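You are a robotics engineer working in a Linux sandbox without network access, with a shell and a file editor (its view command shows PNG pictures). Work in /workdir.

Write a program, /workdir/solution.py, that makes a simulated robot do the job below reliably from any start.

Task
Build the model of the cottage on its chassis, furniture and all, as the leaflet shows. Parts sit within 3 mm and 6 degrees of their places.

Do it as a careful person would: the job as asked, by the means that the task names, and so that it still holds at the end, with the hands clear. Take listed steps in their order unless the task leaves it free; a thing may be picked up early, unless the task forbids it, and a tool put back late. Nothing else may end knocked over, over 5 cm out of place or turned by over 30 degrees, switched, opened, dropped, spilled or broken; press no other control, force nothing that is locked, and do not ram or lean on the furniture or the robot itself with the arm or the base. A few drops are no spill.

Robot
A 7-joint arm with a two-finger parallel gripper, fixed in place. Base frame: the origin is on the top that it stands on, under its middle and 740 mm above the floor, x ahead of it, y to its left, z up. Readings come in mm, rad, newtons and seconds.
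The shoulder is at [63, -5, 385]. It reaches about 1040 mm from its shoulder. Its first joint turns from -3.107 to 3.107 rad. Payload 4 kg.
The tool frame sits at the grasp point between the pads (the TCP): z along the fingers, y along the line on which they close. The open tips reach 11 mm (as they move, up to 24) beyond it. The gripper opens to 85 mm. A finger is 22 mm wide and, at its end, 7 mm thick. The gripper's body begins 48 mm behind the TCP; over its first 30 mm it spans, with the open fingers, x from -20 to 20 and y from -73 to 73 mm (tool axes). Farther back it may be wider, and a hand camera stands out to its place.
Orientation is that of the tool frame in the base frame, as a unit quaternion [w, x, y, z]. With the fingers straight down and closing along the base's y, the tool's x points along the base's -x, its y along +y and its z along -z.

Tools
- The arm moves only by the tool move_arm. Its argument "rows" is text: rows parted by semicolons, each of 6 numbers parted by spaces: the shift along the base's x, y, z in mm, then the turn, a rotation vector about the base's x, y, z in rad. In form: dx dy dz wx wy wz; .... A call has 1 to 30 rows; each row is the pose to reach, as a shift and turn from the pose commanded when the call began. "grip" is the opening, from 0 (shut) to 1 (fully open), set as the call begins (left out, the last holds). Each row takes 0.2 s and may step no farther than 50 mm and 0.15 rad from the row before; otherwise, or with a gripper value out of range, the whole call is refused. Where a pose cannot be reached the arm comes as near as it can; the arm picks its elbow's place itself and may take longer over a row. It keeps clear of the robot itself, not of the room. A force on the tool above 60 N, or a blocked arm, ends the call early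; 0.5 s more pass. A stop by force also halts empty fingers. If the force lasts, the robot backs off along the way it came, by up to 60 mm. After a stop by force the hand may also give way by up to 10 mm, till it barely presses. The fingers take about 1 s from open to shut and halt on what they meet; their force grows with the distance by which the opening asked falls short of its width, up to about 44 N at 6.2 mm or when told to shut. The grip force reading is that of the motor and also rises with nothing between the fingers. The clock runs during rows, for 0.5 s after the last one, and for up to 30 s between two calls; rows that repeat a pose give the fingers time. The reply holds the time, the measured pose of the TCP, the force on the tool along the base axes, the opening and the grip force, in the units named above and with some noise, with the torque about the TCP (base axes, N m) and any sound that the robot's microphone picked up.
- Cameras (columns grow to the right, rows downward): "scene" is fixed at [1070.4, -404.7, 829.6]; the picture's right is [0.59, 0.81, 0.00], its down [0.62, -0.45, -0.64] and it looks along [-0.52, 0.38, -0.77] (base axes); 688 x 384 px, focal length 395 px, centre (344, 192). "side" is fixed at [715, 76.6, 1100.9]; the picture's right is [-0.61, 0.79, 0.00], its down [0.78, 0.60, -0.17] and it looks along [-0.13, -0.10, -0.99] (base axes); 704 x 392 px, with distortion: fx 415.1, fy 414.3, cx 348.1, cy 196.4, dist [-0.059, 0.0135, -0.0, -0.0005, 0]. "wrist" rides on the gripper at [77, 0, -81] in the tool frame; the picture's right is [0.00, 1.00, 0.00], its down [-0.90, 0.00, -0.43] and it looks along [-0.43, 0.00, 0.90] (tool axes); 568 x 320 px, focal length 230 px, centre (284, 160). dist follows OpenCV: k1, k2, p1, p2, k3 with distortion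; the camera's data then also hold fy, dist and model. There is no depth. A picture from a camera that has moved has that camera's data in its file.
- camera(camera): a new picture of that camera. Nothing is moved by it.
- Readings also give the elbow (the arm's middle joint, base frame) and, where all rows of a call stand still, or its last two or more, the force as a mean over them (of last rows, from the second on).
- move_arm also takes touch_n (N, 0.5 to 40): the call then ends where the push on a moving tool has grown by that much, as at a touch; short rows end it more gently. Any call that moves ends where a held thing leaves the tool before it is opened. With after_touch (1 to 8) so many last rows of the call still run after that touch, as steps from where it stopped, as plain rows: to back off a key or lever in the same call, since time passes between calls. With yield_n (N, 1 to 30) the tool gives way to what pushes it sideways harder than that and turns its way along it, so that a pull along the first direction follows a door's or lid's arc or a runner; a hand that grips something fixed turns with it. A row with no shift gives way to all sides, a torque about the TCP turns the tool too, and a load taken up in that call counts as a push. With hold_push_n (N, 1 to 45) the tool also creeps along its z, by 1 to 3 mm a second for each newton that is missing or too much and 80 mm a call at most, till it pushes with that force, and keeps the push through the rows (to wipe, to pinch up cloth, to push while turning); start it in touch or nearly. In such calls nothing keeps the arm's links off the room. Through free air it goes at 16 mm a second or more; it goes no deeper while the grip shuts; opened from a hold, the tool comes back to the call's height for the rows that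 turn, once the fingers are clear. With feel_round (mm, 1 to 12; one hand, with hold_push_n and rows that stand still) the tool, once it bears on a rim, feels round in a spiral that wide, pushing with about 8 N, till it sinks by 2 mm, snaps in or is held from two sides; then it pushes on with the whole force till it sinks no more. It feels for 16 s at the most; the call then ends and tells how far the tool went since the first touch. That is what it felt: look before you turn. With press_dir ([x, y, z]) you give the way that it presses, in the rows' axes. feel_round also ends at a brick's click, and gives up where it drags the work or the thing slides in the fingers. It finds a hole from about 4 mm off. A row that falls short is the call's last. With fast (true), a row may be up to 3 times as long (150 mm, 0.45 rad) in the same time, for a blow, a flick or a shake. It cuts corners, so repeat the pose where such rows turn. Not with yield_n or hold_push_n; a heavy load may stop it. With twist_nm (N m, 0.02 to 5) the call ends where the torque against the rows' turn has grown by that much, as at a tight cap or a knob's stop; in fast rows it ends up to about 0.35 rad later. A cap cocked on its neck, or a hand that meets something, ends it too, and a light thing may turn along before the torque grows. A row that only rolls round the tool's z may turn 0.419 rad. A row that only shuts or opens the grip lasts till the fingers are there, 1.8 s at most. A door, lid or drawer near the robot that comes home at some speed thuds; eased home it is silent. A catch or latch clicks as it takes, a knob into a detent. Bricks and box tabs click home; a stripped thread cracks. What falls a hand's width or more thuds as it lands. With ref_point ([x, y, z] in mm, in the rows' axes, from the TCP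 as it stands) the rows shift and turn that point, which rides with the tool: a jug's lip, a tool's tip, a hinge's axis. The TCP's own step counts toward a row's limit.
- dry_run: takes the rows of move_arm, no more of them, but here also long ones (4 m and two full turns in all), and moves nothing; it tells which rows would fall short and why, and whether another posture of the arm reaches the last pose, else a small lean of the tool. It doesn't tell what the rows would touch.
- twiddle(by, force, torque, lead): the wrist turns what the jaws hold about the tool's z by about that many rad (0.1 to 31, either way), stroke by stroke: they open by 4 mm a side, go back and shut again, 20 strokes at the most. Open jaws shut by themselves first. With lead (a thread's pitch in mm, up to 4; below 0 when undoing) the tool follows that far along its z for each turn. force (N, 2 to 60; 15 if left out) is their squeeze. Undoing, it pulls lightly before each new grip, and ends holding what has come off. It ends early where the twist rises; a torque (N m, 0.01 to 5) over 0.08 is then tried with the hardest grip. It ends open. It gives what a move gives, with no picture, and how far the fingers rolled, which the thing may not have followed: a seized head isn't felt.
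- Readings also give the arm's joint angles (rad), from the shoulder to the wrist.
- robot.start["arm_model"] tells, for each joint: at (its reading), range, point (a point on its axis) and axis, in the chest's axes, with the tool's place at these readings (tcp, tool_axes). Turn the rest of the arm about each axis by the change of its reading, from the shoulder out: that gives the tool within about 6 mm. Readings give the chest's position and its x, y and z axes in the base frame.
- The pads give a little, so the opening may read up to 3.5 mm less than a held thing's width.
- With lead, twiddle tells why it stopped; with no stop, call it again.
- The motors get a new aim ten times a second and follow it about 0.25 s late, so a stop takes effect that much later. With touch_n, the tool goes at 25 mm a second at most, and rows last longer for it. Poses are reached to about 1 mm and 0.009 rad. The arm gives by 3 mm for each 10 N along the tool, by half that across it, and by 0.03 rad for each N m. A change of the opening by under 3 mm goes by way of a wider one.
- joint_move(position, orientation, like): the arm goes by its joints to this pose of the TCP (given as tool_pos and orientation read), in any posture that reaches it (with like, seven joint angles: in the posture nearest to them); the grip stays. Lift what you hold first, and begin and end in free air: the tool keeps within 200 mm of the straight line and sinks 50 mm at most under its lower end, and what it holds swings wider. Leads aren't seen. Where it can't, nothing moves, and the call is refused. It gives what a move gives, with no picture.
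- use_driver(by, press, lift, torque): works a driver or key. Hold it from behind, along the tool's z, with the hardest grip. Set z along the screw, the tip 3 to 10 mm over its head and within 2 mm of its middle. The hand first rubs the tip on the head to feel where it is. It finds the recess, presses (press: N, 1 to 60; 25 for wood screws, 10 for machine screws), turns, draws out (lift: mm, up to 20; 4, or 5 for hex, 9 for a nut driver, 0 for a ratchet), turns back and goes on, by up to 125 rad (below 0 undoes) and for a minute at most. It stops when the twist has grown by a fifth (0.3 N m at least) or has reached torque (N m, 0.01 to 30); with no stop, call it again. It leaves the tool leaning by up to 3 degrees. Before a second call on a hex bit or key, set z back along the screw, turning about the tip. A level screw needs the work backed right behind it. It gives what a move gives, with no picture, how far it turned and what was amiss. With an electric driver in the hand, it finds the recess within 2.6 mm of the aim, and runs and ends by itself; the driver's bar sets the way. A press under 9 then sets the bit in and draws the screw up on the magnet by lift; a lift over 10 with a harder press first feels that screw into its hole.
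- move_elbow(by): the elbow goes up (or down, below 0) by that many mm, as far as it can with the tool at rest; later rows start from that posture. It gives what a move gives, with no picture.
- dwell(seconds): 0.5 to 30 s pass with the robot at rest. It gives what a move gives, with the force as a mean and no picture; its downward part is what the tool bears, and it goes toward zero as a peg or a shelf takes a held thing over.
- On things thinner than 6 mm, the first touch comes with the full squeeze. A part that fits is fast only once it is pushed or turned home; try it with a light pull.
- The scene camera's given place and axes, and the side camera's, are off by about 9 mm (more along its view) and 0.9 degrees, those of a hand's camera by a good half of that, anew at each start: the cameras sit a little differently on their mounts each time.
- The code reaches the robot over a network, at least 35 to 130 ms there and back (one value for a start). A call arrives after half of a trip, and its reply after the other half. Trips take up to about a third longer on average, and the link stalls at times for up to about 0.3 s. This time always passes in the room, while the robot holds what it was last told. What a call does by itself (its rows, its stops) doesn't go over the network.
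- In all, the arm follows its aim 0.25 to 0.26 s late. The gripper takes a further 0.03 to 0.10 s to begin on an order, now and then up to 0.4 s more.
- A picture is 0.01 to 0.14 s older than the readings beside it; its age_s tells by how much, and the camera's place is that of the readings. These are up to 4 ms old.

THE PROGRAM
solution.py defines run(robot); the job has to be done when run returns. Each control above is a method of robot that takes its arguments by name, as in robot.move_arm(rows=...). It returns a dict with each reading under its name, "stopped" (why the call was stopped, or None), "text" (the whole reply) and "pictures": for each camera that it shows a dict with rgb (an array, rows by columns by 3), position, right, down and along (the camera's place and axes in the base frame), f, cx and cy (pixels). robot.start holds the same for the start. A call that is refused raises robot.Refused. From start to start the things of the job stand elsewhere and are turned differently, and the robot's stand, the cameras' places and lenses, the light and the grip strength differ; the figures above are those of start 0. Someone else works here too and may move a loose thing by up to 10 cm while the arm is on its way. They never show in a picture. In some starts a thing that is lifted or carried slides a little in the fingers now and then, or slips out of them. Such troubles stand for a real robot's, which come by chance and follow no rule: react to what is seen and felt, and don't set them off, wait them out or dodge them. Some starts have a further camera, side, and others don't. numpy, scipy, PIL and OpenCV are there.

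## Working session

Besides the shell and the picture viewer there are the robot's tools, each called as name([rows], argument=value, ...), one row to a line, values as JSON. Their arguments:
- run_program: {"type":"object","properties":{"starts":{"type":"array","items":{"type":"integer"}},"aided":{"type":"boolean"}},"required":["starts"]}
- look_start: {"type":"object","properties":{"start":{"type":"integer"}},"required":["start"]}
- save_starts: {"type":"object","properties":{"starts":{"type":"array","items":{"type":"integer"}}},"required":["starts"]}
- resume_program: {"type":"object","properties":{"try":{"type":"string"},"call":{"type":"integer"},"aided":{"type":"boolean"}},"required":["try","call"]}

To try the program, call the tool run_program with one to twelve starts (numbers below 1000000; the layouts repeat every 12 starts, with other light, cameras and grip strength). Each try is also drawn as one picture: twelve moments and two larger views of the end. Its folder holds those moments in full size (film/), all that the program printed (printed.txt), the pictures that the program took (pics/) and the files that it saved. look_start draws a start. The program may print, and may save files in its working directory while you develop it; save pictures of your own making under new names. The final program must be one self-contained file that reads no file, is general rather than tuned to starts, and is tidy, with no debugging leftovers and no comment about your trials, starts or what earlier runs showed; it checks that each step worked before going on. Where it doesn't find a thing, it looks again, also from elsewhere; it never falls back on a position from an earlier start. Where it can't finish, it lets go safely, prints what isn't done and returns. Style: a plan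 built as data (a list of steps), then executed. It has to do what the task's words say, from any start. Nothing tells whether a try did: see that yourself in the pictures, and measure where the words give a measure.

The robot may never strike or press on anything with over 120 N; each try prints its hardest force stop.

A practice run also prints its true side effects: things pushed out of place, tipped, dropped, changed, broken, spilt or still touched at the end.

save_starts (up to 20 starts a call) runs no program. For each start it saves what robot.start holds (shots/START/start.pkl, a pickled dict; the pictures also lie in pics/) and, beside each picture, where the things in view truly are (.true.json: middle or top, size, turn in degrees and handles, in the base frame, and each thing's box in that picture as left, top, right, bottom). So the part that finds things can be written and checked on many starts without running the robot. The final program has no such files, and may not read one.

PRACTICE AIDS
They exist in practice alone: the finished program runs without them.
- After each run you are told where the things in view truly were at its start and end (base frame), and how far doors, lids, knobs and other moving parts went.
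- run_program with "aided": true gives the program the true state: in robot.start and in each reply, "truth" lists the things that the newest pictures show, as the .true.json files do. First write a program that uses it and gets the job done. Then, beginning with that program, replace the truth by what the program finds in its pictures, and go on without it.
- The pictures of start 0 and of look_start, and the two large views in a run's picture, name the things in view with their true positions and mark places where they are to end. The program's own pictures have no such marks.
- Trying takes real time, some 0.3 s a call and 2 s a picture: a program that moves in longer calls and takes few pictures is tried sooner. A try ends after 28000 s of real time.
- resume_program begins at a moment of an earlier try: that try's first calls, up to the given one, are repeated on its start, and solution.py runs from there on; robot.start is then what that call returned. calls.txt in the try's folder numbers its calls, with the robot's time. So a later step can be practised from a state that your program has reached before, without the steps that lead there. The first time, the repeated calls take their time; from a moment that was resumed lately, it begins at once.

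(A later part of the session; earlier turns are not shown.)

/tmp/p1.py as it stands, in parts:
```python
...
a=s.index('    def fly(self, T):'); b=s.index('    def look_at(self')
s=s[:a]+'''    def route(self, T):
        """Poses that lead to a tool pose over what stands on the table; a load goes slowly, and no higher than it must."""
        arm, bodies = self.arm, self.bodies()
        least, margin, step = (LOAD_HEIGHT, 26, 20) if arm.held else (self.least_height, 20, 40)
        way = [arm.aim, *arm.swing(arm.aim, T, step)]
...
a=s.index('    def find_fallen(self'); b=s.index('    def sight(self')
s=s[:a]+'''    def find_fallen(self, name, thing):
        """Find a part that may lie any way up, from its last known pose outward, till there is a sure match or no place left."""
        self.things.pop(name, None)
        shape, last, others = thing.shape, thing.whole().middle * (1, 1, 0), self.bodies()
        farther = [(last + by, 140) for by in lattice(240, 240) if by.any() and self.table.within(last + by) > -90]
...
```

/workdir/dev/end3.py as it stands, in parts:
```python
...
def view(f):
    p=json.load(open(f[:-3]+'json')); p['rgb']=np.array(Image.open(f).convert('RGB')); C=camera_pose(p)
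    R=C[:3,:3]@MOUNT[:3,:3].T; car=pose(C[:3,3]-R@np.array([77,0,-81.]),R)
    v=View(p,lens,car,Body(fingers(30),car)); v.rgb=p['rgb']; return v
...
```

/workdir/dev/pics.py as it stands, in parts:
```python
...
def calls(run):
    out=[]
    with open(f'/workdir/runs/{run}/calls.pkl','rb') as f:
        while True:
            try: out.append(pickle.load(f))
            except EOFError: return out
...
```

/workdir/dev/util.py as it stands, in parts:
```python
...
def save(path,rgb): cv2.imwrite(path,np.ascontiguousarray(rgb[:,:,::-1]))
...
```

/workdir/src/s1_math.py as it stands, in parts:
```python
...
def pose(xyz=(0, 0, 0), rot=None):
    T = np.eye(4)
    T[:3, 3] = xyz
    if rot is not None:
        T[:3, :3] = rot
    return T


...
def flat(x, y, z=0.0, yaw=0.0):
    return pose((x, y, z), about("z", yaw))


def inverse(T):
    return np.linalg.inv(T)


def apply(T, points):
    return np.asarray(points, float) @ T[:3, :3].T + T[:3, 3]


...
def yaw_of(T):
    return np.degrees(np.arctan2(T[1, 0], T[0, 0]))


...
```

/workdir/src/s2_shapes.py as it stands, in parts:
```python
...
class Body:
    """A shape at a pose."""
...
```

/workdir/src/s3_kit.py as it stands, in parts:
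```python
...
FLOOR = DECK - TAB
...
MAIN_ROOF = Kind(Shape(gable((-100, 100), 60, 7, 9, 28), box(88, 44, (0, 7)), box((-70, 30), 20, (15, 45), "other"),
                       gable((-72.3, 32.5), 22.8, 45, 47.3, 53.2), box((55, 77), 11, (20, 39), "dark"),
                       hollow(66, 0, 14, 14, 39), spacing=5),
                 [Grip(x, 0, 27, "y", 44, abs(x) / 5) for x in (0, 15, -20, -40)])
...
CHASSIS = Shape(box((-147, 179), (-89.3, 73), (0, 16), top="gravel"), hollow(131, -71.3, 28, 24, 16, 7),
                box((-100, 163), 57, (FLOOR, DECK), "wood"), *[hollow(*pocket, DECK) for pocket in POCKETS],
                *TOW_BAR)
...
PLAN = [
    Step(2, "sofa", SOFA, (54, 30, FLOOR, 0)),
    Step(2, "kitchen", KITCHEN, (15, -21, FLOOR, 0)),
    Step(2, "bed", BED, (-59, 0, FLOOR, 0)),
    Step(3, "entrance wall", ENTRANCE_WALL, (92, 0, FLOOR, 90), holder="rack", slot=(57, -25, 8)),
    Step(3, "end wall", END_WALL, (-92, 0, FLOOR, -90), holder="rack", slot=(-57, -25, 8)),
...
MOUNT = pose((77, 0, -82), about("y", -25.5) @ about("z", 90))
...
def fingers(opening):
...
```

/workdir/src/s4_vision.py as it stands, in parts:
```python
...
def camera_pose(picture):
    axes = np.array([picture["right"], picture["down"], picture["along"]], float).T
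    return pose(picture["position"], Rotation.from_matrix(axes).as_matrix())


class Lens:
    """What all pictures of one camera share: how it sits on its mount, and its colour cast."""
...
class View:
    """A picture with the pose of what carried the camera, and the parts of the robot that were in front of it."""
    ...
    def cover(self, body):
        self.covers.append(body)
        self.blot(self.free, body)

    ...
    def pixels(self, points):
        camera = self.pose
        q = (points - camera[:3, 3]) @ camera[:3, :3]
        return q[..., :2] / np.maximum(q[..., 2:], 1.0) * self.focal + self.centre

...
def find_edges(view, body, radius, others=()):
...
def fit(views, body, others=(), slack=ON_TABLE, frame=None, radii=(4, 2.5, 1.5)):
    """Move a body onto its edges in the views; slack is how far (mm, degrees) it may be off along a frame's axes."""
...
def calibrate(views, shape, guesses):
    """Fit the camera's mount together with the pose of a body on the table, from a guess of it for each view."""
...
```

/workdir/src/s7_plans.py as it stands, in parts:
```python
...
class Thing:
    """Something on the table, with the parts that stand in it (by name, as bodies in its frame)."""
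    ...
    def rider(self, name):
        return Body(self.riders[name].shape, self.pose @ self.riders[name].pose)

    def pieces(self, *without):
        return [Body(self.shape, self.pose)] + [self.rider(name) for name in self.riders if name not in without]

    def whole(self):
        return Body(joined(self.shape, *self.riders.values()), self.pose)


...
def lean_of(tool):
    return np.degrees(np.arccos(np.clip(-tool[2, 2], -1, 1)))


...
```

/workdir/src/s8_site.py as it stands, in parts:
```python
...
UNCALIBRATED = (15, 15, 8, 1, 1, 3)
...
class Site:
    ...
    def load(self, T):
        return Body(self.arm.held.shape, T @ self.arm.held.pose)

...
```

View /tmp/a.png

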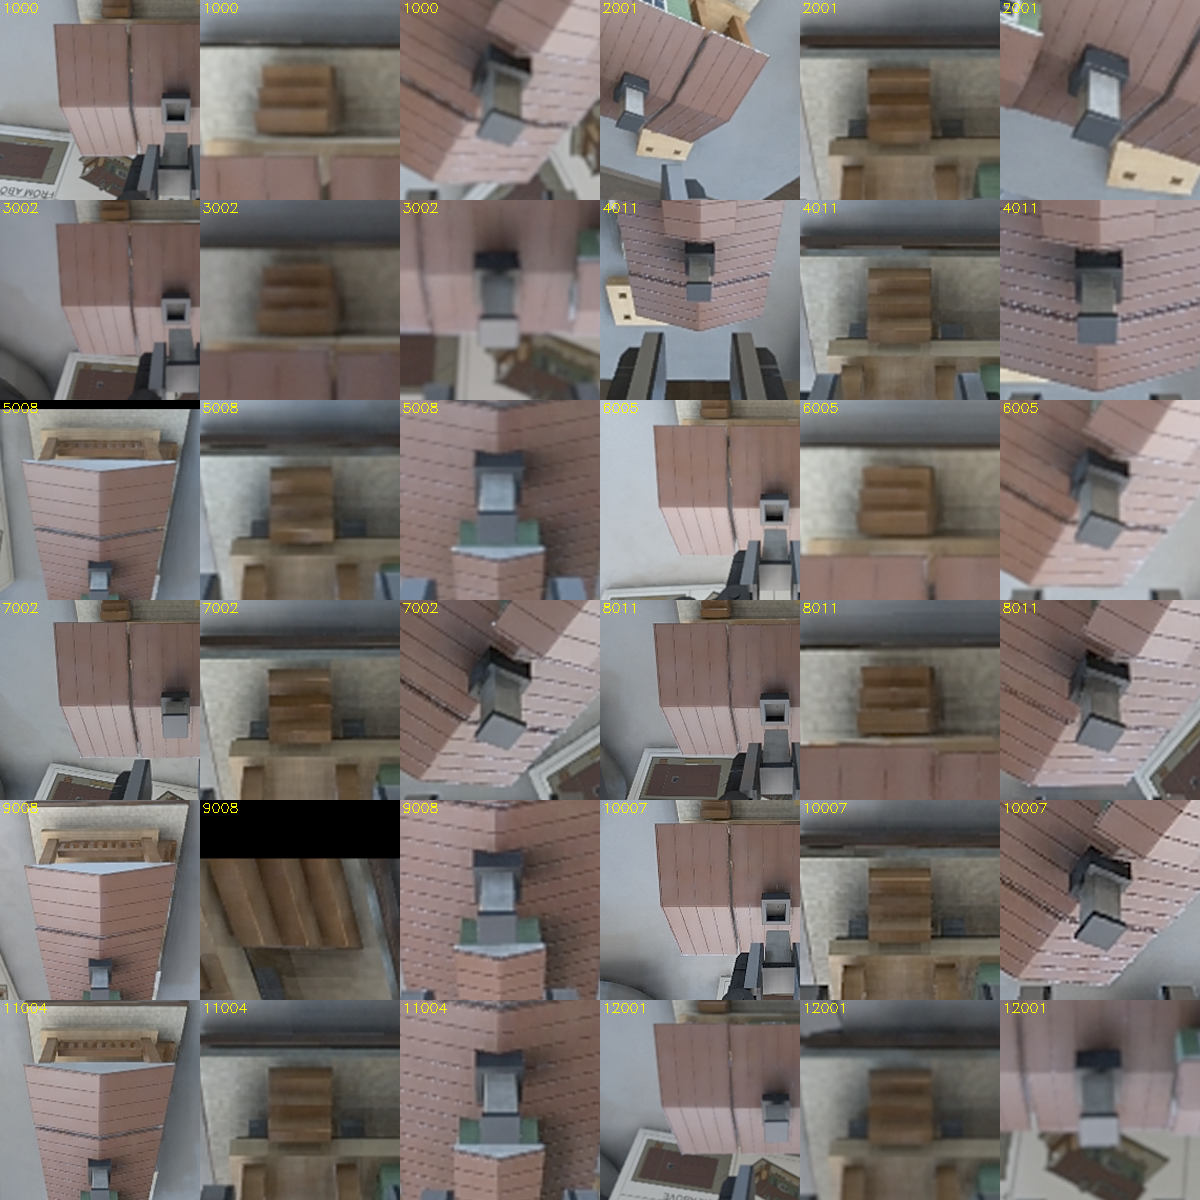

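```bash
cd /workdir; tail -92 runs/031_start8011/calls.txt | awk '{printf "%s:%s:%s ", $1,$2,substr($4,1,3)} END{print ""}'; cat > dev/roof.py <<'E'
exec(open('/workdir/dev/end3.py').read().split('rows=[]')[0])
np.set_printoptions(suppress=True,linewidth=200)
for l in sys.stdin:
    s,x,y,yaw=l.split(); run=sorted(glob.glob(f'/workdir/runs/*_start{s}'))[-1]; H=flat(float(x),float(y),0,float(yaw))@flat(-15,8)
    fs=sorted(glob.glob(run+'/pics/*_wrist.png'),key=lambda f:int(f.split('/')[-1].split('_')[0])); lens=Lens(MOUNT)
    vs=[view(f) for f in fs[:7]]; ft=[fit([v],Body(CHASSIS,H),slack=UNCALIBRATED,radii=(8,5,3,2)) for v in vs]
    g=[(v,f.pose) for v,f in zip(vs,ft) if f.share>.6]; c=calibrate([a for a,_ in g],CHASSIS,[b for _,b in g])
    house=Thing(CHASSIS,c.pose,1,{st.name:Body(st.kind.shape,flat(*st.place)) for st in PLAN[:-2]})
    print(s,'cal vs true',(inverse(H)@c.pose)[:3,3].round(1))
    cams=[l.split()[0] for l in open(run+'/calls.txt') if 'camera' in l]
    for n,f in zip(cams[-13:],fs[-13:]):
        v=view(f); out=[]
        for name in ('chassis','porch roof','main roof'):
            b=house.rider(name) if name!='chassis' else Body(CHASSIS,house.pose); o=house.pieces(name)[name=='chassis':]
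            r=fit([v],b,o,(3,3,0,0,0,1),radii=(3,1.5)); d=inverse(b.pose)@r.pose
            out.append('%s %s %.1f (%.2f,%d)'%(name[:4],d[:2,3].round(1),yaw_of(d),r.share,r.count))
        print(' ',n,apply(inverse(H),v.eye).round(),' | '.join(out))
E
python dev/roof.py <<'E'
8011 236.7 -387.6 96.5
E
python dev/acc2.py 029 "main roof" | cut -c1-220 | head -40
```

```text
529:930.7:joi 530:933.4:mov 531:934.5:mov 532:936.5:mov 533:937.3:joi 534:937.4:cam 535:939.3:mov 536:939.4:cam 537:940.4:mov 538:942.1:mov 539:943.7:mov 540:945.3:mov 541:946.2:mov 542:946.3:cam 543:949.0:mov 544:951.1:mov 545:951.9:joi 546:953.6:mov 547:955.5:mov 548:957.4:mov 549:959.0:mov 550:960.5:mov 551:962.1:mov 552:963.8:mov 553:965.4:mov 554:967.0:mov 555:968.2:mov 556:968.2:cam 557:970.1:mov 558:972.5:mov 559:972.5:cam 560:973.8:mov 561:974.7:joi 562:977.3:mov 563:978.5:mov 564:980.5:mov 565:981.3:joi 566:981.3:cam 567:983.0:mov 568:984.6:mov 569:985.6:mov 570:985.6:cam 571:987.8:mov 572:987.9:cam 573:989.2:mov 574:992.5:mov 575:992.6:cam 576:995.3:mov 577:996.1:joi 578:998.2:mov 579:999.0:joi 580:1000.6:mov 581:1001.8:mov 582:1006.6:mov 583:1006.7:cam 584:1008.0:mov 585:1015.2:mov 586:1015.3:cam 587:1016.6:mov 588:1017.4:joi 589:1020.2:mov 590:1021.6:mov 591:1023.2:mov 592:1025.2:mov 593:1026.0:joi 594:1026.1:cam 595:1027.9:mov 596:1028.0:cam 597:1029.4:mov 598:1031.4:mov 599:1031.4:cam 600:1034.1:mov 601:1034.9:joi 602:1037.0:mov 603:1037.8:joi 604:1039.0:mov 605:1040.2:mov 606:1044.6:mov 607:1044.7:cam 608:1046.0:mov 609:1048.0:mov 610:1048.1:cam 611:1049.4:mov 612:1050.2:joi 613:1053.1:mov 614:1054.3:mov 615:1056.3:mov 616:1057.1:joi 617:1057.1:cam 618:1060.4:mov 619:1060.5:cam 620:1061.7:mov 
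8011 cal vs true [ 0. -0.  0.]
  566 [-160.    0.  240.] chas [-0.  0.] -0.0 (0.00,0) | porc [1.5 0.2] -0.1 (0.66,32) | main [1.1 0.2] 0.3 (0.47,211)
  570 [ -76. -164.  327.] chas [0.3 0.3] 0.0 (0.81,287) | porc [1.5 1.2] -0.7 (0.61,81) | main [1.1 2.3] 0.0 (0.65,161)
  572 [-157.  -88.  327.] chas [0.4 0.3] 0.0 (0.87,140) | porc [ 1.6 -0.9] 0.0 (0.65,51) | main [1.3 0.9] 0.1 (0.60,253)
  575 [ 185. -163.  169.] chas [-0.  0.] -0.0 (0.00,0) | porc [0. 0.] -0.0 (0.00,0) | main [-0.  0.] -0.0 (0.00,0)
  583 [ 130. -177.  286.] chas [0.1 0.3] 0.0 (0.79,362) | porc [ 0.8 -4.2] -0.5 (0.46,61) | main [0.5 1.3] 0.5 (0.71,113)
  586 [ 128. -177.  127.] chas [-0.4 -0.1] 0.1 (0.50,257) | porc [0. 0.] -0.0 (0.00,0) | main [-0.  0.] -0.0 (0.00,0)
  594 [ 129. -192.  178.] chas [-0.9  0.2] 0.1 (0.64,332) | porc [-0.  -0.8] -0.1 (0.50,18) | main [-0.   1.1] 0.0 (0.44,4)
  596 [ 130. -254.  211.] chas [-0.2  0.5] 0.1 (0.73,378) | porc [-0.3 -0.4] -0.2 (0.47,54) | main [-1.8  1.1] -0.3 (0.50,21)
  599 [  67. -265.  197.] chas [-2.   0.4] 0.0 (0.65,103) | porc [0. 0.] -0.0 (0.00,0) | main [-0.  0.] -0.0 (0.00,0)
  607 [ 64. -79. 311.] chas [0.1 0.3] -0.0 (0.71,126) | porc [ 0.1 -0.6] -0.2 (0.59,99) | main [1.1 0.8] 0.4 (0.56,240)
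  610 [ 66. -79. 286.] chas [0.3 0.2] 0.0 (0.72,129) | porc [ 0.2 -0.6] 0.1 (0.66,91) | main [ 0.1 -0. ] 0.2 (0.47,230)
  617 [ 67. -78. 334.] chas [0.2 0.3] 0.0 (0.73,123) | porc [ 0.1 -0.3] 0.1 (0.57,93) | main [1.3 1. ] 0.8 (0.47,246)
  619 [-96. -75. 344.] chas [-0.7  0.1] 0.0 (0.79,72) | porc [ 1. -1.] 0.2 (0.64,96) | main [0.8 0.8] -0.7 (0.46,214)
204 main roof  
204 steps       main ro (-0.4,-0.7,z135,t0)
204 chimney     main ro (-0.4,-0.7,z135,t0)
204 end         main ro (0.3,-1.4,z135,t0)
205 main roof  
205 steps       main ro (1.7,0.0,z135,t0)
205 chimney     main ro (1.7,0.0,z135,t0)
205 end         main ro (3.1,-0.0,z135,t0)
206 main roof  
206 steps       main ro (1.8,0.2,z135,t0)
206 chimney     main ro (1.8,0.2,z135,t0)
206 end         main ro (0.4,0.3,z135,t0)
207 main roof  
207 steps       main ro (-1.0,1.0,z135,t0)
207 chimney     main ro (-1.0,1.0,z135,t0)
207 end         main ro (-1.0,1.0,z135,t0)
208 main roof  
208 steps       main ro (0.7,-0.5,z135,t0)
208 chimney     main ro (0.7,-0.5,z135,t0)
208 end         main ro (0.7,-0.5,z135,t0)
209 main roof  
209 steps       main ro (0.0,1.0,z135,t0)
209 chimney     main ro (0.0,1.0,z135,t0)
209 end         main ro (0.0,1.0,z135,t0)
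210 main roof  
210 steps       main ro (-0.0,-0.0,z135,t0)
210 chimney     main ro (-0.0,-0.0,z135,t0)
210 end         main ro (0.8,0.5,z135,t0)
211 main roof  
211 steps       main ro (0.8,-0.2,z135,t0)
211 chimney     main ro (0.8,-0.2,z135,t0)
211 end         main ro (0.8,-0.2,z135,t0)
212 main roof  
212 steps       main ro (-0.2,1.7,z135,t0)
212 chimney     main ro (-0.2,1.7,z135,t0)
212 end         main ro (-0.2,1.7,z135,t0)
213 main roof  
213 steps       main ro (0.4,0.8,z135,t0)
213 chimney     main ro (0.4,0.8,z135,t0)
213 end         main ro (-0.6,0.8,z135,t0)
```

```bash
cd /workdir && cat > dev/rooftruth.txt <<'E'
216 465 -106 136 470 -122 136
217 448 -129 136 453 -145 137
218 435 -80 137 440 -98 137
219 307 -317 90 298 -331 90
220 298 364 96 292 348 96
221 318 356 90 310 341 90
222 467 -93 146 475 -108 146
223 236 -388 97 230 -403 97
224 235 -392 89 226 -407 89
225 218 -367 93 211 -382 93
226 267 -322 87 259 -336 87
227 312 -345 90 304 -360 90
1000 298 364 96 291 347 96
2001 218 -367 93 211 -383 93
3002 435 -80 137 439 -96 138
4011 307 -317 90 300 -332 91
5008 298 364 96 292 348 96
6005 318 355 90 309 341 90
7002 467 -92 146 475 -107 146
8011 237 -388 97 229 -401 97
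9008 235 -392 89 227 -406 90
10007 312 -345 90 303 -359 90
11004 464 -105 136 470 -120 136
12001 448 -129 136 453 -145 137
E
cat > dev/roof2.py <<'E'
exec(open('/workdir/dev/end3.py').read().split('rows=[]')[0])
import pickle,os
np.set_printoptions(suppress=True,linewidth=200)
cache='/tmp/roofcal.pkl'; cal=pickle.load(open(cache,'rb')) if os.path.exists(cache) else {}
D={}
for l in open('/workdir/dev/rooftruth.txt'):
    s,*v=l.split(); v=list(map(float,v)); run=sorted(glob.glob(f'/workdir/runs/03[01]_start{s}'))[-1]; H=flat(*v[:2],0,v[2])@flat(-15,8)
    fs=sorted(glob.glob(run+'/pics/*_wrist.png'),key=lambda f:int(f.split('/')[-1].split('_')[0])); lens=Lens(MOUNT)
    if s not in cal:
        vs=[view(f) for f in fs[:7]]; ft=[fit([w],Body(CHASSIS,H),slack=UNCALIBRATED,radii=(8,5,3,2)) for w in vs]
        g=[(w,f.pose) for w,f in zip(vs,ft) if f.share>.6]; c=calibrate([a for a,_ in g],CHASSIS,[b for _,b in g]); cal[s]=(lens.mount,c.pose)
    lens.mount=cal[s][0]
    D[s]=dict(H=cal[s][1],roof=flat(*v[3:5],FLOOR+71.5,v[5]),views=[view(f) for f in fs[-2:]],fs=fs,lens=lens)
pickle.dump(cal,open(cache,'wb'))
E
cat > /tmp/t.py <<'E'
exec(open('/workdir/dev/roof2.py').read())
E=[]
for s,d in D.items():
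    house=Thing(CHASSIS,d['H'],1,{st.name:Body(st.kind.shape,flat(*st.place)) for st in PLAN}); b=house.rider('main roof'); o=house.pieces('main roof')
    out=[]
    for v in d['views']:
        r=fit([v],b,o,(3,3,0,0,0,1),radii=(3,1.5)); e=(inverse(d['roof'])@r.pose)[:2,3]; out.append('%s err %s %.2f'%(apply(inverse(d['H']),v.eye).round(),e.round(1),r.share)); E.append(e)
    print(s,'true',(inverse(b.pose)@d['roof'])[:2,3].round(1),' | '.join(out))
print(np.mean(E,0),np.std(E,0))
d=D['8011']; lens=d['lens']; v=view(d['fs'][-12]); K=5
uv=v.pixels(apply(d['roof'],MAIN_ROOF.shape.middle)); im=cv2.warpAffine(v.rgb,np.array([[K,0,700-K*(uv[0]-.5)],[0,K,350-K*(uv[1]-.5)]]),(1400,700),flags=cv2.INTER_CUBIC)
e=find_edges(v,Body(MAIN_ROOF.shape,d['roof']),2)
for p in v.pixels(apply(d['roof'],e.points)): cv2.circle(im,tuple(np.int32((p-uv)*K+(700,350))),2,(0,255,0),-1)
Image.fromarray(im).save('/tmp/a.png')
E
python /tmp/t.py
```

```text
216 true [1.  0.7] [ 73.  -1. 355.] err [-1.  -0.5] 0.57 | [252.  -1. 337.] err [-1.8 -0.5] 0.62
217 true [0.1 0.6] [ 67. -86. 322.] err [-0.1  0.3] 0.62 | [  65. -172.  341.] err [-0.8  1.5] 0.64
218 true [-0.5  0.5] [  66. -169.  340.] err [-0.8  1.8] 0.52 | [-79. -85. 341.] err [0.3 1. ] 0.43
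219 true [1.8 0.2] [ -4.  -2. 325.] err [-0.2 -0.1] 0.47 | [-102.   -2.  338.] err [-0.1  0.8] 0.49
220 true [-0.6 -1. ] [ 61. -73. 328.] err [1.  1.2] 0.43 | [-92. -69. 339.] err [1.7 1.7] 0.47
221 true [0.5 0.4] [ 66. -82. 337.] err [-0.2 -0.1] 0.54 | [-101.  -78.  346.] err [-0.9 -0.3] 0.60
222 true [-0.6  1.5] [ 68. -77. 326.] err [ 0.3 -1.1] 0.52 | [  68. -176.  337.] err [-0.2  0.1] 0.68
223 true [1.5 0.7] [ 71. -79. 343.] err [-1.1 -0. ] 0.54 | [-101.  -82.  350.] err [-1.8 -0.2] 0.55
224 true [0.5 1.7] [-13.   5. 330.] err [ 0.8 -0.2] 0.62 | [ -5. 165. 339.] err [-0.5 -0.6] 0.61
225 true [-0.2  0.5] [-14.   1. 333.] err [ 1.7 -0.5] 0.60 | [ -8. 164. 344.] err [-0.4 -1.5] 0.54
226 true [ 0.2 -0. ] [ 72. -79. 337.] err [ 0.2 -0.5] 0.75 | [-97. -83. 346.] err [-0.3 -0.5] 0.60
227 true [ 1. -0.] [ 68. -79. 335.] err [-1.   0.2] 0.47 | [  69. -181.  344.] err [-1.   1.2] 0.69
1000 true [0.4 0.7] [ 63. -82. 338.] err [-0.9  0.2] 0.45 | [-103.  -76.  346.] err [-2.1 -0.2] 0.44
2001 true [-0.9 -1.5] [-14.   3. 325.] err [1.2 1.3] 0.61 | [ -3. 163. 334.] err [0.  0.6] 0.56
3002 true [1.8 1.6] [ 73. -75. 333.] err [-1.2 -1.6] 0.32 | [  73. -179.  343.] err [-1.7  0.4] 0.59
4011 true [-0.9 -1.9] [-14.   1. 335.] err [1.9 1.3] 0.62 | [-115.   -1.  343.] err [2.3 1.1] 0.54
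5008 true [-0.8 -0.3] [137.  -1. 331.] err [0.9 1.1] 0.51 | [239.  -1. 346.] err [1.  0.8] 0.61
6005 true [-0.3  0.9] [ 67. -83. 341.] err [0.4 0.1] 0.47 | [-103.  -80.  350.] err [-0.4  0.2] 0.48
7002 true [-0.5 -0.7] [  64. -173.  335.] err [0.5 2.3] 0.69 | [-84. -85. 336.] err [1.  1.9] 0.59
8011 true [2.5 1.2] [ 67. -78. 334.] err [-1.4 -0.1] 0.49 | [-96. -75. 344.] err [-1.8 -0.4] 0.48
9008 true [1. 1.] [144.  -2. 333.] err [-0.2 -0.6] 0.57 | [245.  -2. 343.] err [-0.3 -0.5] 0.60
10007 true [0.6 1.6] [  69. -183.  346.] err [0.  0.2] 0.76 | [-91. -93. 345.] err [-0.1 -0.5] 0.62
11004 true [ 1.4 -1.3] [ 66.   5. 351.] err [-0.1  1.1] 0.55 | [245.   4. 341.] err [-0.4  0.9] 0.75
12001 true [-0.5  0.8] [ 68. -93. 323.] err [ 0.6 -0.5] 0.48 | [  69. -178.  339.] err [0.5 0.4] 0.62
[-0.13579493  0.25893064] [1.01245151 0.87640463]
```

View /tmp/a.png

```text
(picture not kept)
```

```bash
cd /workdir && cmp solution.py bak/final_1345.py && cat > /tmp/t.py <<'E'
exec(open('/workdir/dev/roof2.py').read())
X=[]
for l in open('/workdir/dev/rooftruth.txt'):
    s,*v=l.split(); v=list(map(float,v)); d=D[s]; Ht=flat(*v[:2],0,yaw_of(d['H']))@flat(-15,8); lens=d['lens']
    house=Thing(CHASSIS,d['H'],1,{st.name:Body(st.kind.shape,flat(*st.place)) for st in PLAN})
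    vs=[view(f) for f in d['fs'][-10:]]
    c=fit(vs,Body(CHASSIS,d['H']),house.pieces()[1:],radii=(3,1.5)); house.pose=c.pose
    b=house.rider('main roof'); o=house.pieces('main roof')
    r=fit(vs[-2:],b,o,(3,3,0,0,0,1),radii=(3,1.5)); seen=(inverse(c.pose)@r.pose)[:2,3]; true=(inverse(Ht)@d['roof'])[:2,3]
    print(s,'cal-true',(inverse(Ht)@d['H'])[:2,3].round(1),'end-true',(inverse(Ht)@c.pose)[:2,3].round(1),'roof true',true.round(1),'seen',seen.round(1),'yaw %.1f'%yaw_of(inverse(c.pose)@r.pose)); X.append(np.r_[true,seen])
X=np.array(X); print(X.mean(0),X.std(0),(X[:,2:]-X[:,:2]).std(0),np.corrcoef(X.T)[[0,1],[2,3]])
E
python /tmp/t.py
```

```text
216 cal-true [-0.7 -0.7] end-true [-1.2 -0.3] roof true [0.3 0. ] seen [ 0.2 -0.2] yaw 0.1
217 cal-true [ 0.2 -0.5] end-true [-0.1 -0.2] roof true [0.3 0.1] seen [0.1 0.8] yaw 0.5
218 cal-true [-0.3  1.3] end-true [-0.5  1.5] roof true [-0.9  1.8] seen [-0.7  1.5] yaw 0.1
219 cal-true [-0.8  0.8] end-true [-1.2  0.8] roof true [1. 1.] seen [1.9 0.9] yaw -0.5
220 cal-true [0.2 0.5] end-true [-1.8  0.7] roof true [-0.3 -0.4] seen [1.9 0.7] yaw 0.1
221 cal-true [-0.4 -0.3] end-true [-0.3 -0.2] roof true [0.  0.1] seen [-0.1  0.1] yaw 0.2
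222 cal-true [ 0.6 -1.6] end-true [ 0.7 -0.7] roof true [-0. -0.] seen [-0.6  0. ] yaw -0.1
223 cal-true [-0.7 -1. ] end-true [-0.9 -0.6] roof true [ 0.8 -0.3] seen [0.4 0.4] yaw 0.3
224 cal-true [-0.6 -0.9] end-true [-1.  -0.4] roof true [-0.1  0.8] seen [0.4 0.9] yaw 0.1
225 cal-true [ 0.6 -0.7] end-true [ 0.6 -0.8] roof true [ 0.4 -0.2] seen [ 0.  -0.4] yaw -0.2
226 cal-true [ 0.4 -0.8] end-true [ 0.5 -0.8] roof true [ 0.6 -0.8] seen [ 0.2 -0.4] yaw 0.3
227 cal-true [-1.  0.] end-true [-2.9  0.1] roof true [0. 0.] seen [1.9 0.5] yaw 0.2
1000 cal-true [-1.6 -0. ] end-true [-2.6  0.3] roof true [-1.2  0.7] seen [-0.1  0.8] yaw 0.3
2001 cal-true [0.2 1.3] end-true [0.3 1. ] roof true [-0.6 -0.2] seen [-0.4 -0.3] yaw -0.3
3002 cal-true [-0.5 -0.6] end-true [-0.3 -0.4] roof true [1.2 1. ] seen [-0.   0.8] yaw 0.9
4011 cal-true [0.9 0.9] end-true [0.8 1.1] roof true [ 0. -1.] seen [ 1.3 -0.9] yaw 0.4
5008 cal-true [ 0.5 -0.1] end-true [ 0.2 -0.4] roof true [-0.3 -0.4] seen [0.5 0.9] yaw -0.1
6005 cal-true [1.4 0.1] end-true [0.7 0.7] roof true [1. 1.] seen [0.6 0.4] yaw 0.4
7002 cal-true [0.4 0.7] end-true [0.3 0.9] roof true [-0.  -0.1] seen [0.2 1.1] yaw 0.2
8011 cal-true [0.5 0.2] end-true [0.4 0.5] roof true [3.  1.4] seen [1.4 1. ] yaw 0.1
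9008 cal-true [-0.1 -1.2] end-true [ 0.2 -1.1] roof true [ 0.9 -0.2] seen [0.5 0.3] yaw 0.4
10007 cal-true [ 0.4 -0.6] end-true [ 0.4 -0.5] roof true [1. 1.] seen [0.6 1.3] yaw 0.3
11004 cal-true [-1.2 -0.2] end-true [-0.7 -0.7] roof true [ 0.3 -1.4] seen [1.  0.3] yaw -0.1
12001 cal-true [ 0.8 -0.7] end-true [ 0.9 -0.3] roof true [0.3 0.1] seen [0.  0.2] yaw 0.5
[0.3186104  0.17412409 0.47061371 0.45553231] [0.82139197 0.76864167 0.73290159 0.58431095] [0.88425243 0.57149952] [0.35708266 0.67421832]
```

```bash
cd /workdir && cat > dev/roof3.py <<'E'
exec(open('/workdir/dev/roof2.py').read())
START={0:(221,60,143),1:(190,95,137),2:(202,100,139),3:(233,3,92),4:(292,687,97),5:(228,696,89),6:(218,91,139),7:(202,-35,86),8:(227,-57,96),9:(202,-34,81),10:(227,-1,118),11:(238,-51,80)}
def view(f,op=30):
    p=json.load(open(f[:-3]+'json')); p['rgb']=np.array(Image.open(f).convert('RGB')); C=camera_pose(p)
    R=C[:3,:3]@MOUNT[:3,:3].T; car=pose(C[:3,3]-R@np.array([77,0,-81.]),R)
    v=View(p,lens,car,Body(fingers(op),car)); v.rgb=p['rgb']; return v
def carrier(f):
    C=camera_pose(json.load(open(f[:-3]+'json'))); R=C[:3,:3]@MOUNT[:3,:3].T; return pose(C[:3,3]-R@np.array([77,0,-81.]),R)
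for l in open('/workdir/dev/rooftruth.txt'):
    s,*v=l.split(); v=list(map(float,v)); d=D[s]; d['Ht']=flat(*v[:2],0,yaw_of(d['H']))@flat(-15,8); x,y,a=START[int(s)%12]; d['R0']=flat(x,y,0,a)
    C=[carrier(f) for f in d['fs']]; d['C']=C
    q=[apply(inverse(d['Ht']),c[:3,3]) for c in C]
    k=[i for i in range(len(C)-40,len(C)-2) if abs(q[i][1]+130)<6 and abs(q[i+1][1])<5 and abs(q[i][0]-q[i+1][0])<5 and q[i][0]<50]
    d['k']=k[-1] if k else None
    calls=[l.split() for l in open(d['fs'][0].split('/pics')[0]+'/calls.txt')]; cams=[i for i,c in enumerate(calls) if c[-1]=='camera'][-len(C):]
    if k: d['n']=sum(c[-1]=='move_arm' for c in calls[cams[k[-1]+1-len(C)]:cams[k[-1]+2-len(C)]])
E
cat > /tmp/t.py <<'E'
exec(open('/workdir/dev/roof3.py').read())
for s,d in D.items():
    k=d['k']; lens=d['lens']
    if k is None: print(s,'?'); continue
    hv=view(d['fs'][k-1],60); b=Body(MAIN_ROOF.shape,d['R0']); r=fit([hv],b,(),frame=pose(b.middle),radii=(6,3,1.5)); er=(inverse(d['R0'])@r.pose)[:2,3]
    house=Thing(CHASSIS,d['Ht'],1,{st.name:Body(st.kind.shape,flat(*st.place)) for st in PLAN[:-3]}); out=[]
    held=inverse(d['C'][k+1])@d['Ht']@flat(0,0,FLOOR+71.5+19)
    for j in (k,k+1):
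        v=view(d['fs'][j],44); v.cover(Body(MAIN_ROOF.shape,v.carrier@held)); b=house.whole(); f=fit([v],b,(),frame=pose(b.middle),radii=(6,3,1.5)); out.append('%s (%.2f,%d)'%((inverse(d['Ht'])@f.pose)[:2,3].round(1),f.share,f.count))
    print(s,'lean %d'%lean_of(hv.carrier),'eye',apply(inverse(d['R0']),hv.eye).round(),'roof',er.round(1),'(%.2f,%d)'%(r.share,r.count),'house',*out,'moves',d['n'],'end',(inverse(d['Ht'])@d['roof'])[:2,3].round(1))
E
python /tmp/t.py
```

```text
216 lean 24 eye [  7.  -2. 225.] roof [-0.9 -0.2] (0.55,217) house [-1.2  0.2] (0.72,430) [0.3 2.1] (0.38,21) moves 4 end [0.3 0. ]
217 lean 37 eye [-49.  15. 219.] roof [-1.7 -1.7] (0.08,218) house [0.1 0. ] (0.69,357) [-0.1 -1.3] (0.58,35) moves 4 end [0.3 0.1]
218 lean 29 eye [ -6.   3. 213.] roof [-0.9  1.2] (0.44,213) house [-0.6  1.1] (0.49,346) [-0.3  4.1] (0.32,35) moves 4 end [-0.9  1.8]
219 lean 35 eye [-34.   5. 212.] roof [-0.4  1.4] (0.58,214) house [-0.2  1.5] (0.60,371) [0.8 6.1] (0.29,27) moves 4 end [1. 1.]
220 lean 4 eye [ 60.  -5. 203.] roof [0.7 1.3] (0.50,210) house [0.4 0.9] (0.59,336) [0. 0.] (0.00,0) moves 4 end [-0.3 -0.4]
221 lean 0 eye [ 82.   0. 207.] roof [-0.  -0.3] (0.60,198) house [-0.3  0.1] (0.69,305) [0. 0.] (0.00,0) moves 4 end [0.  0.1]
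222 lean 24 eye [-139.   -0.  150.] roof [0.2 0.6] (0.49,223) house [ 0.4 -1.1] (0.62,240) [-0.  0.] (0.00,0) moves 4 end [-0. -0.]
223 lean 35 eye [-169.   -5.  139.] roof [-0.3 -0.2] (0.54,236) house [-1.2 -1.2] (0.69,214) [ 0. -0.] (0.00,0) moves 4 end [ 0.8 -0.3]
224 lean 24 eye [-140.    4.  154.] roof [-0.8  0.5] (0.53,220) house [0.3 0.2] (0.66,268) [0. 0.] (0.00,0) moves 4 end [-0.1  0.8]
225 lean 9 eye [-61. -52. 218.] roof [0. 2.] (0.02,196) house [ 0.4 -0.4] (0.72,350) [-0. -0.] (0.17,1) moves 4 end [ 0.4 -0.2]
226 lean 25 eye [-145.   -7.  163.] roof [-0.6 -0.4] (0.59,220) house [ 0.5 -1. ] (0.75,243) [ 0. -0.] (0.00,0) moves 4 end [ 0.6 -0.8]
227 lean 30 eye [-17.   2. 226.] roof [-1.   0.4] (0.56,214) house [-1.2  0.1] (0.62,409) [1.3 3.6] (0.31,27) moves 4 end [0. 0.]
1000 lean 4 eye [ 67.  -2. 216.] roof [-1.3  1.1] (0.49,209) house [-2.   0.3] (0.63,335) [ 0.1 -0.2] (0.17,1) moves 4 end [-1.2  0.7]
2001 lean 10 eye [-58. -48. 208.] roof [ 0.4 -0.2] (0.02,193) house [-0.   1.7] (0.69,417) [0.1 0.3] (0.24,2) moves 4 end [-0.6 -0.2]
3002 lean 30 eye [ -4.   5. 223.] roof [-0.9 -0.8] (0.38,212) house [-0.4 -0.3] (0.57,400) [-0.6 -1.5] (0.53,50) moves 4 end [1.2 1. ]
4011 lean 35 eye [-31.   1. 225.] roof [1.  1.7] (0.63,212) house [1.2 0.8] (0.70,362) [ 0.7 -0.6] (0.53,53) moves 4 end [ 0. -1.]
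5008 lean 5 eye [ 56.  -1. 208.] roof [0.8 0.8] (0.55,185) house [ 0.5 -0.2] (0.66,319) [0. 0.] (0.00,0) moves 4 end [-0.3 -0.4]
6005 lean 0 eye [ 84.  -0. 211.] roof [0.9 0.1] (0.58,196) house [1.3 0.4] (0.66,303) [ 0. -0.] (0.00,0) moves 4 end [1. 1.]
7002 lean 25 eye [-134.    5.  153.] roof [0.4 1.8] (0.51,200) house [0.9 1.6] (0.63,276) [0. 0.] (0.00,0) moves 4 end [-0.  -0.1]
8011 lean 34 eye [-161.    5.  134.] roof [ 0.3 -0.3] (0.48,213) house [0.8 0.8] (0.66,225) [0. 0.] (0.00,0) moves 4 end [3.  1.4]
9008 lean 25 eye [-142.    4.  158.] roof [-0.4  0.1] (0.51,217) house [ 0.4 -0.7] (0.65,281) [0. 0.] (0.00,0) moves 4 end [ 0.9 -0.2]
10007 lean 29 eye [-16.   2. 228.] roof [ 0.5 -0.2] (0.65,213) house [ 0.3 -0.9] (0.73,380) [-0.2  1. ] (0.45,29) moves 4 end [1. 1.]
11004 lean 25 eye [ -0.   7. 221.] roof [-0.2  0.8] (0.54,217) house [-0.5 -0.5] (0.70,417) [ 0.  -1.1] (0.37,18) moves 4 end [ 0.3 -1.4]
12001 lean 35 eye [-29.   2. 220.] roof [ 0.1 -0.1] (0.48,213) house [ 0.9 -0.2] (0.64,392) [ 1.  -0.6] (0.63,54) moves 4 end [0.3 0.1]
```

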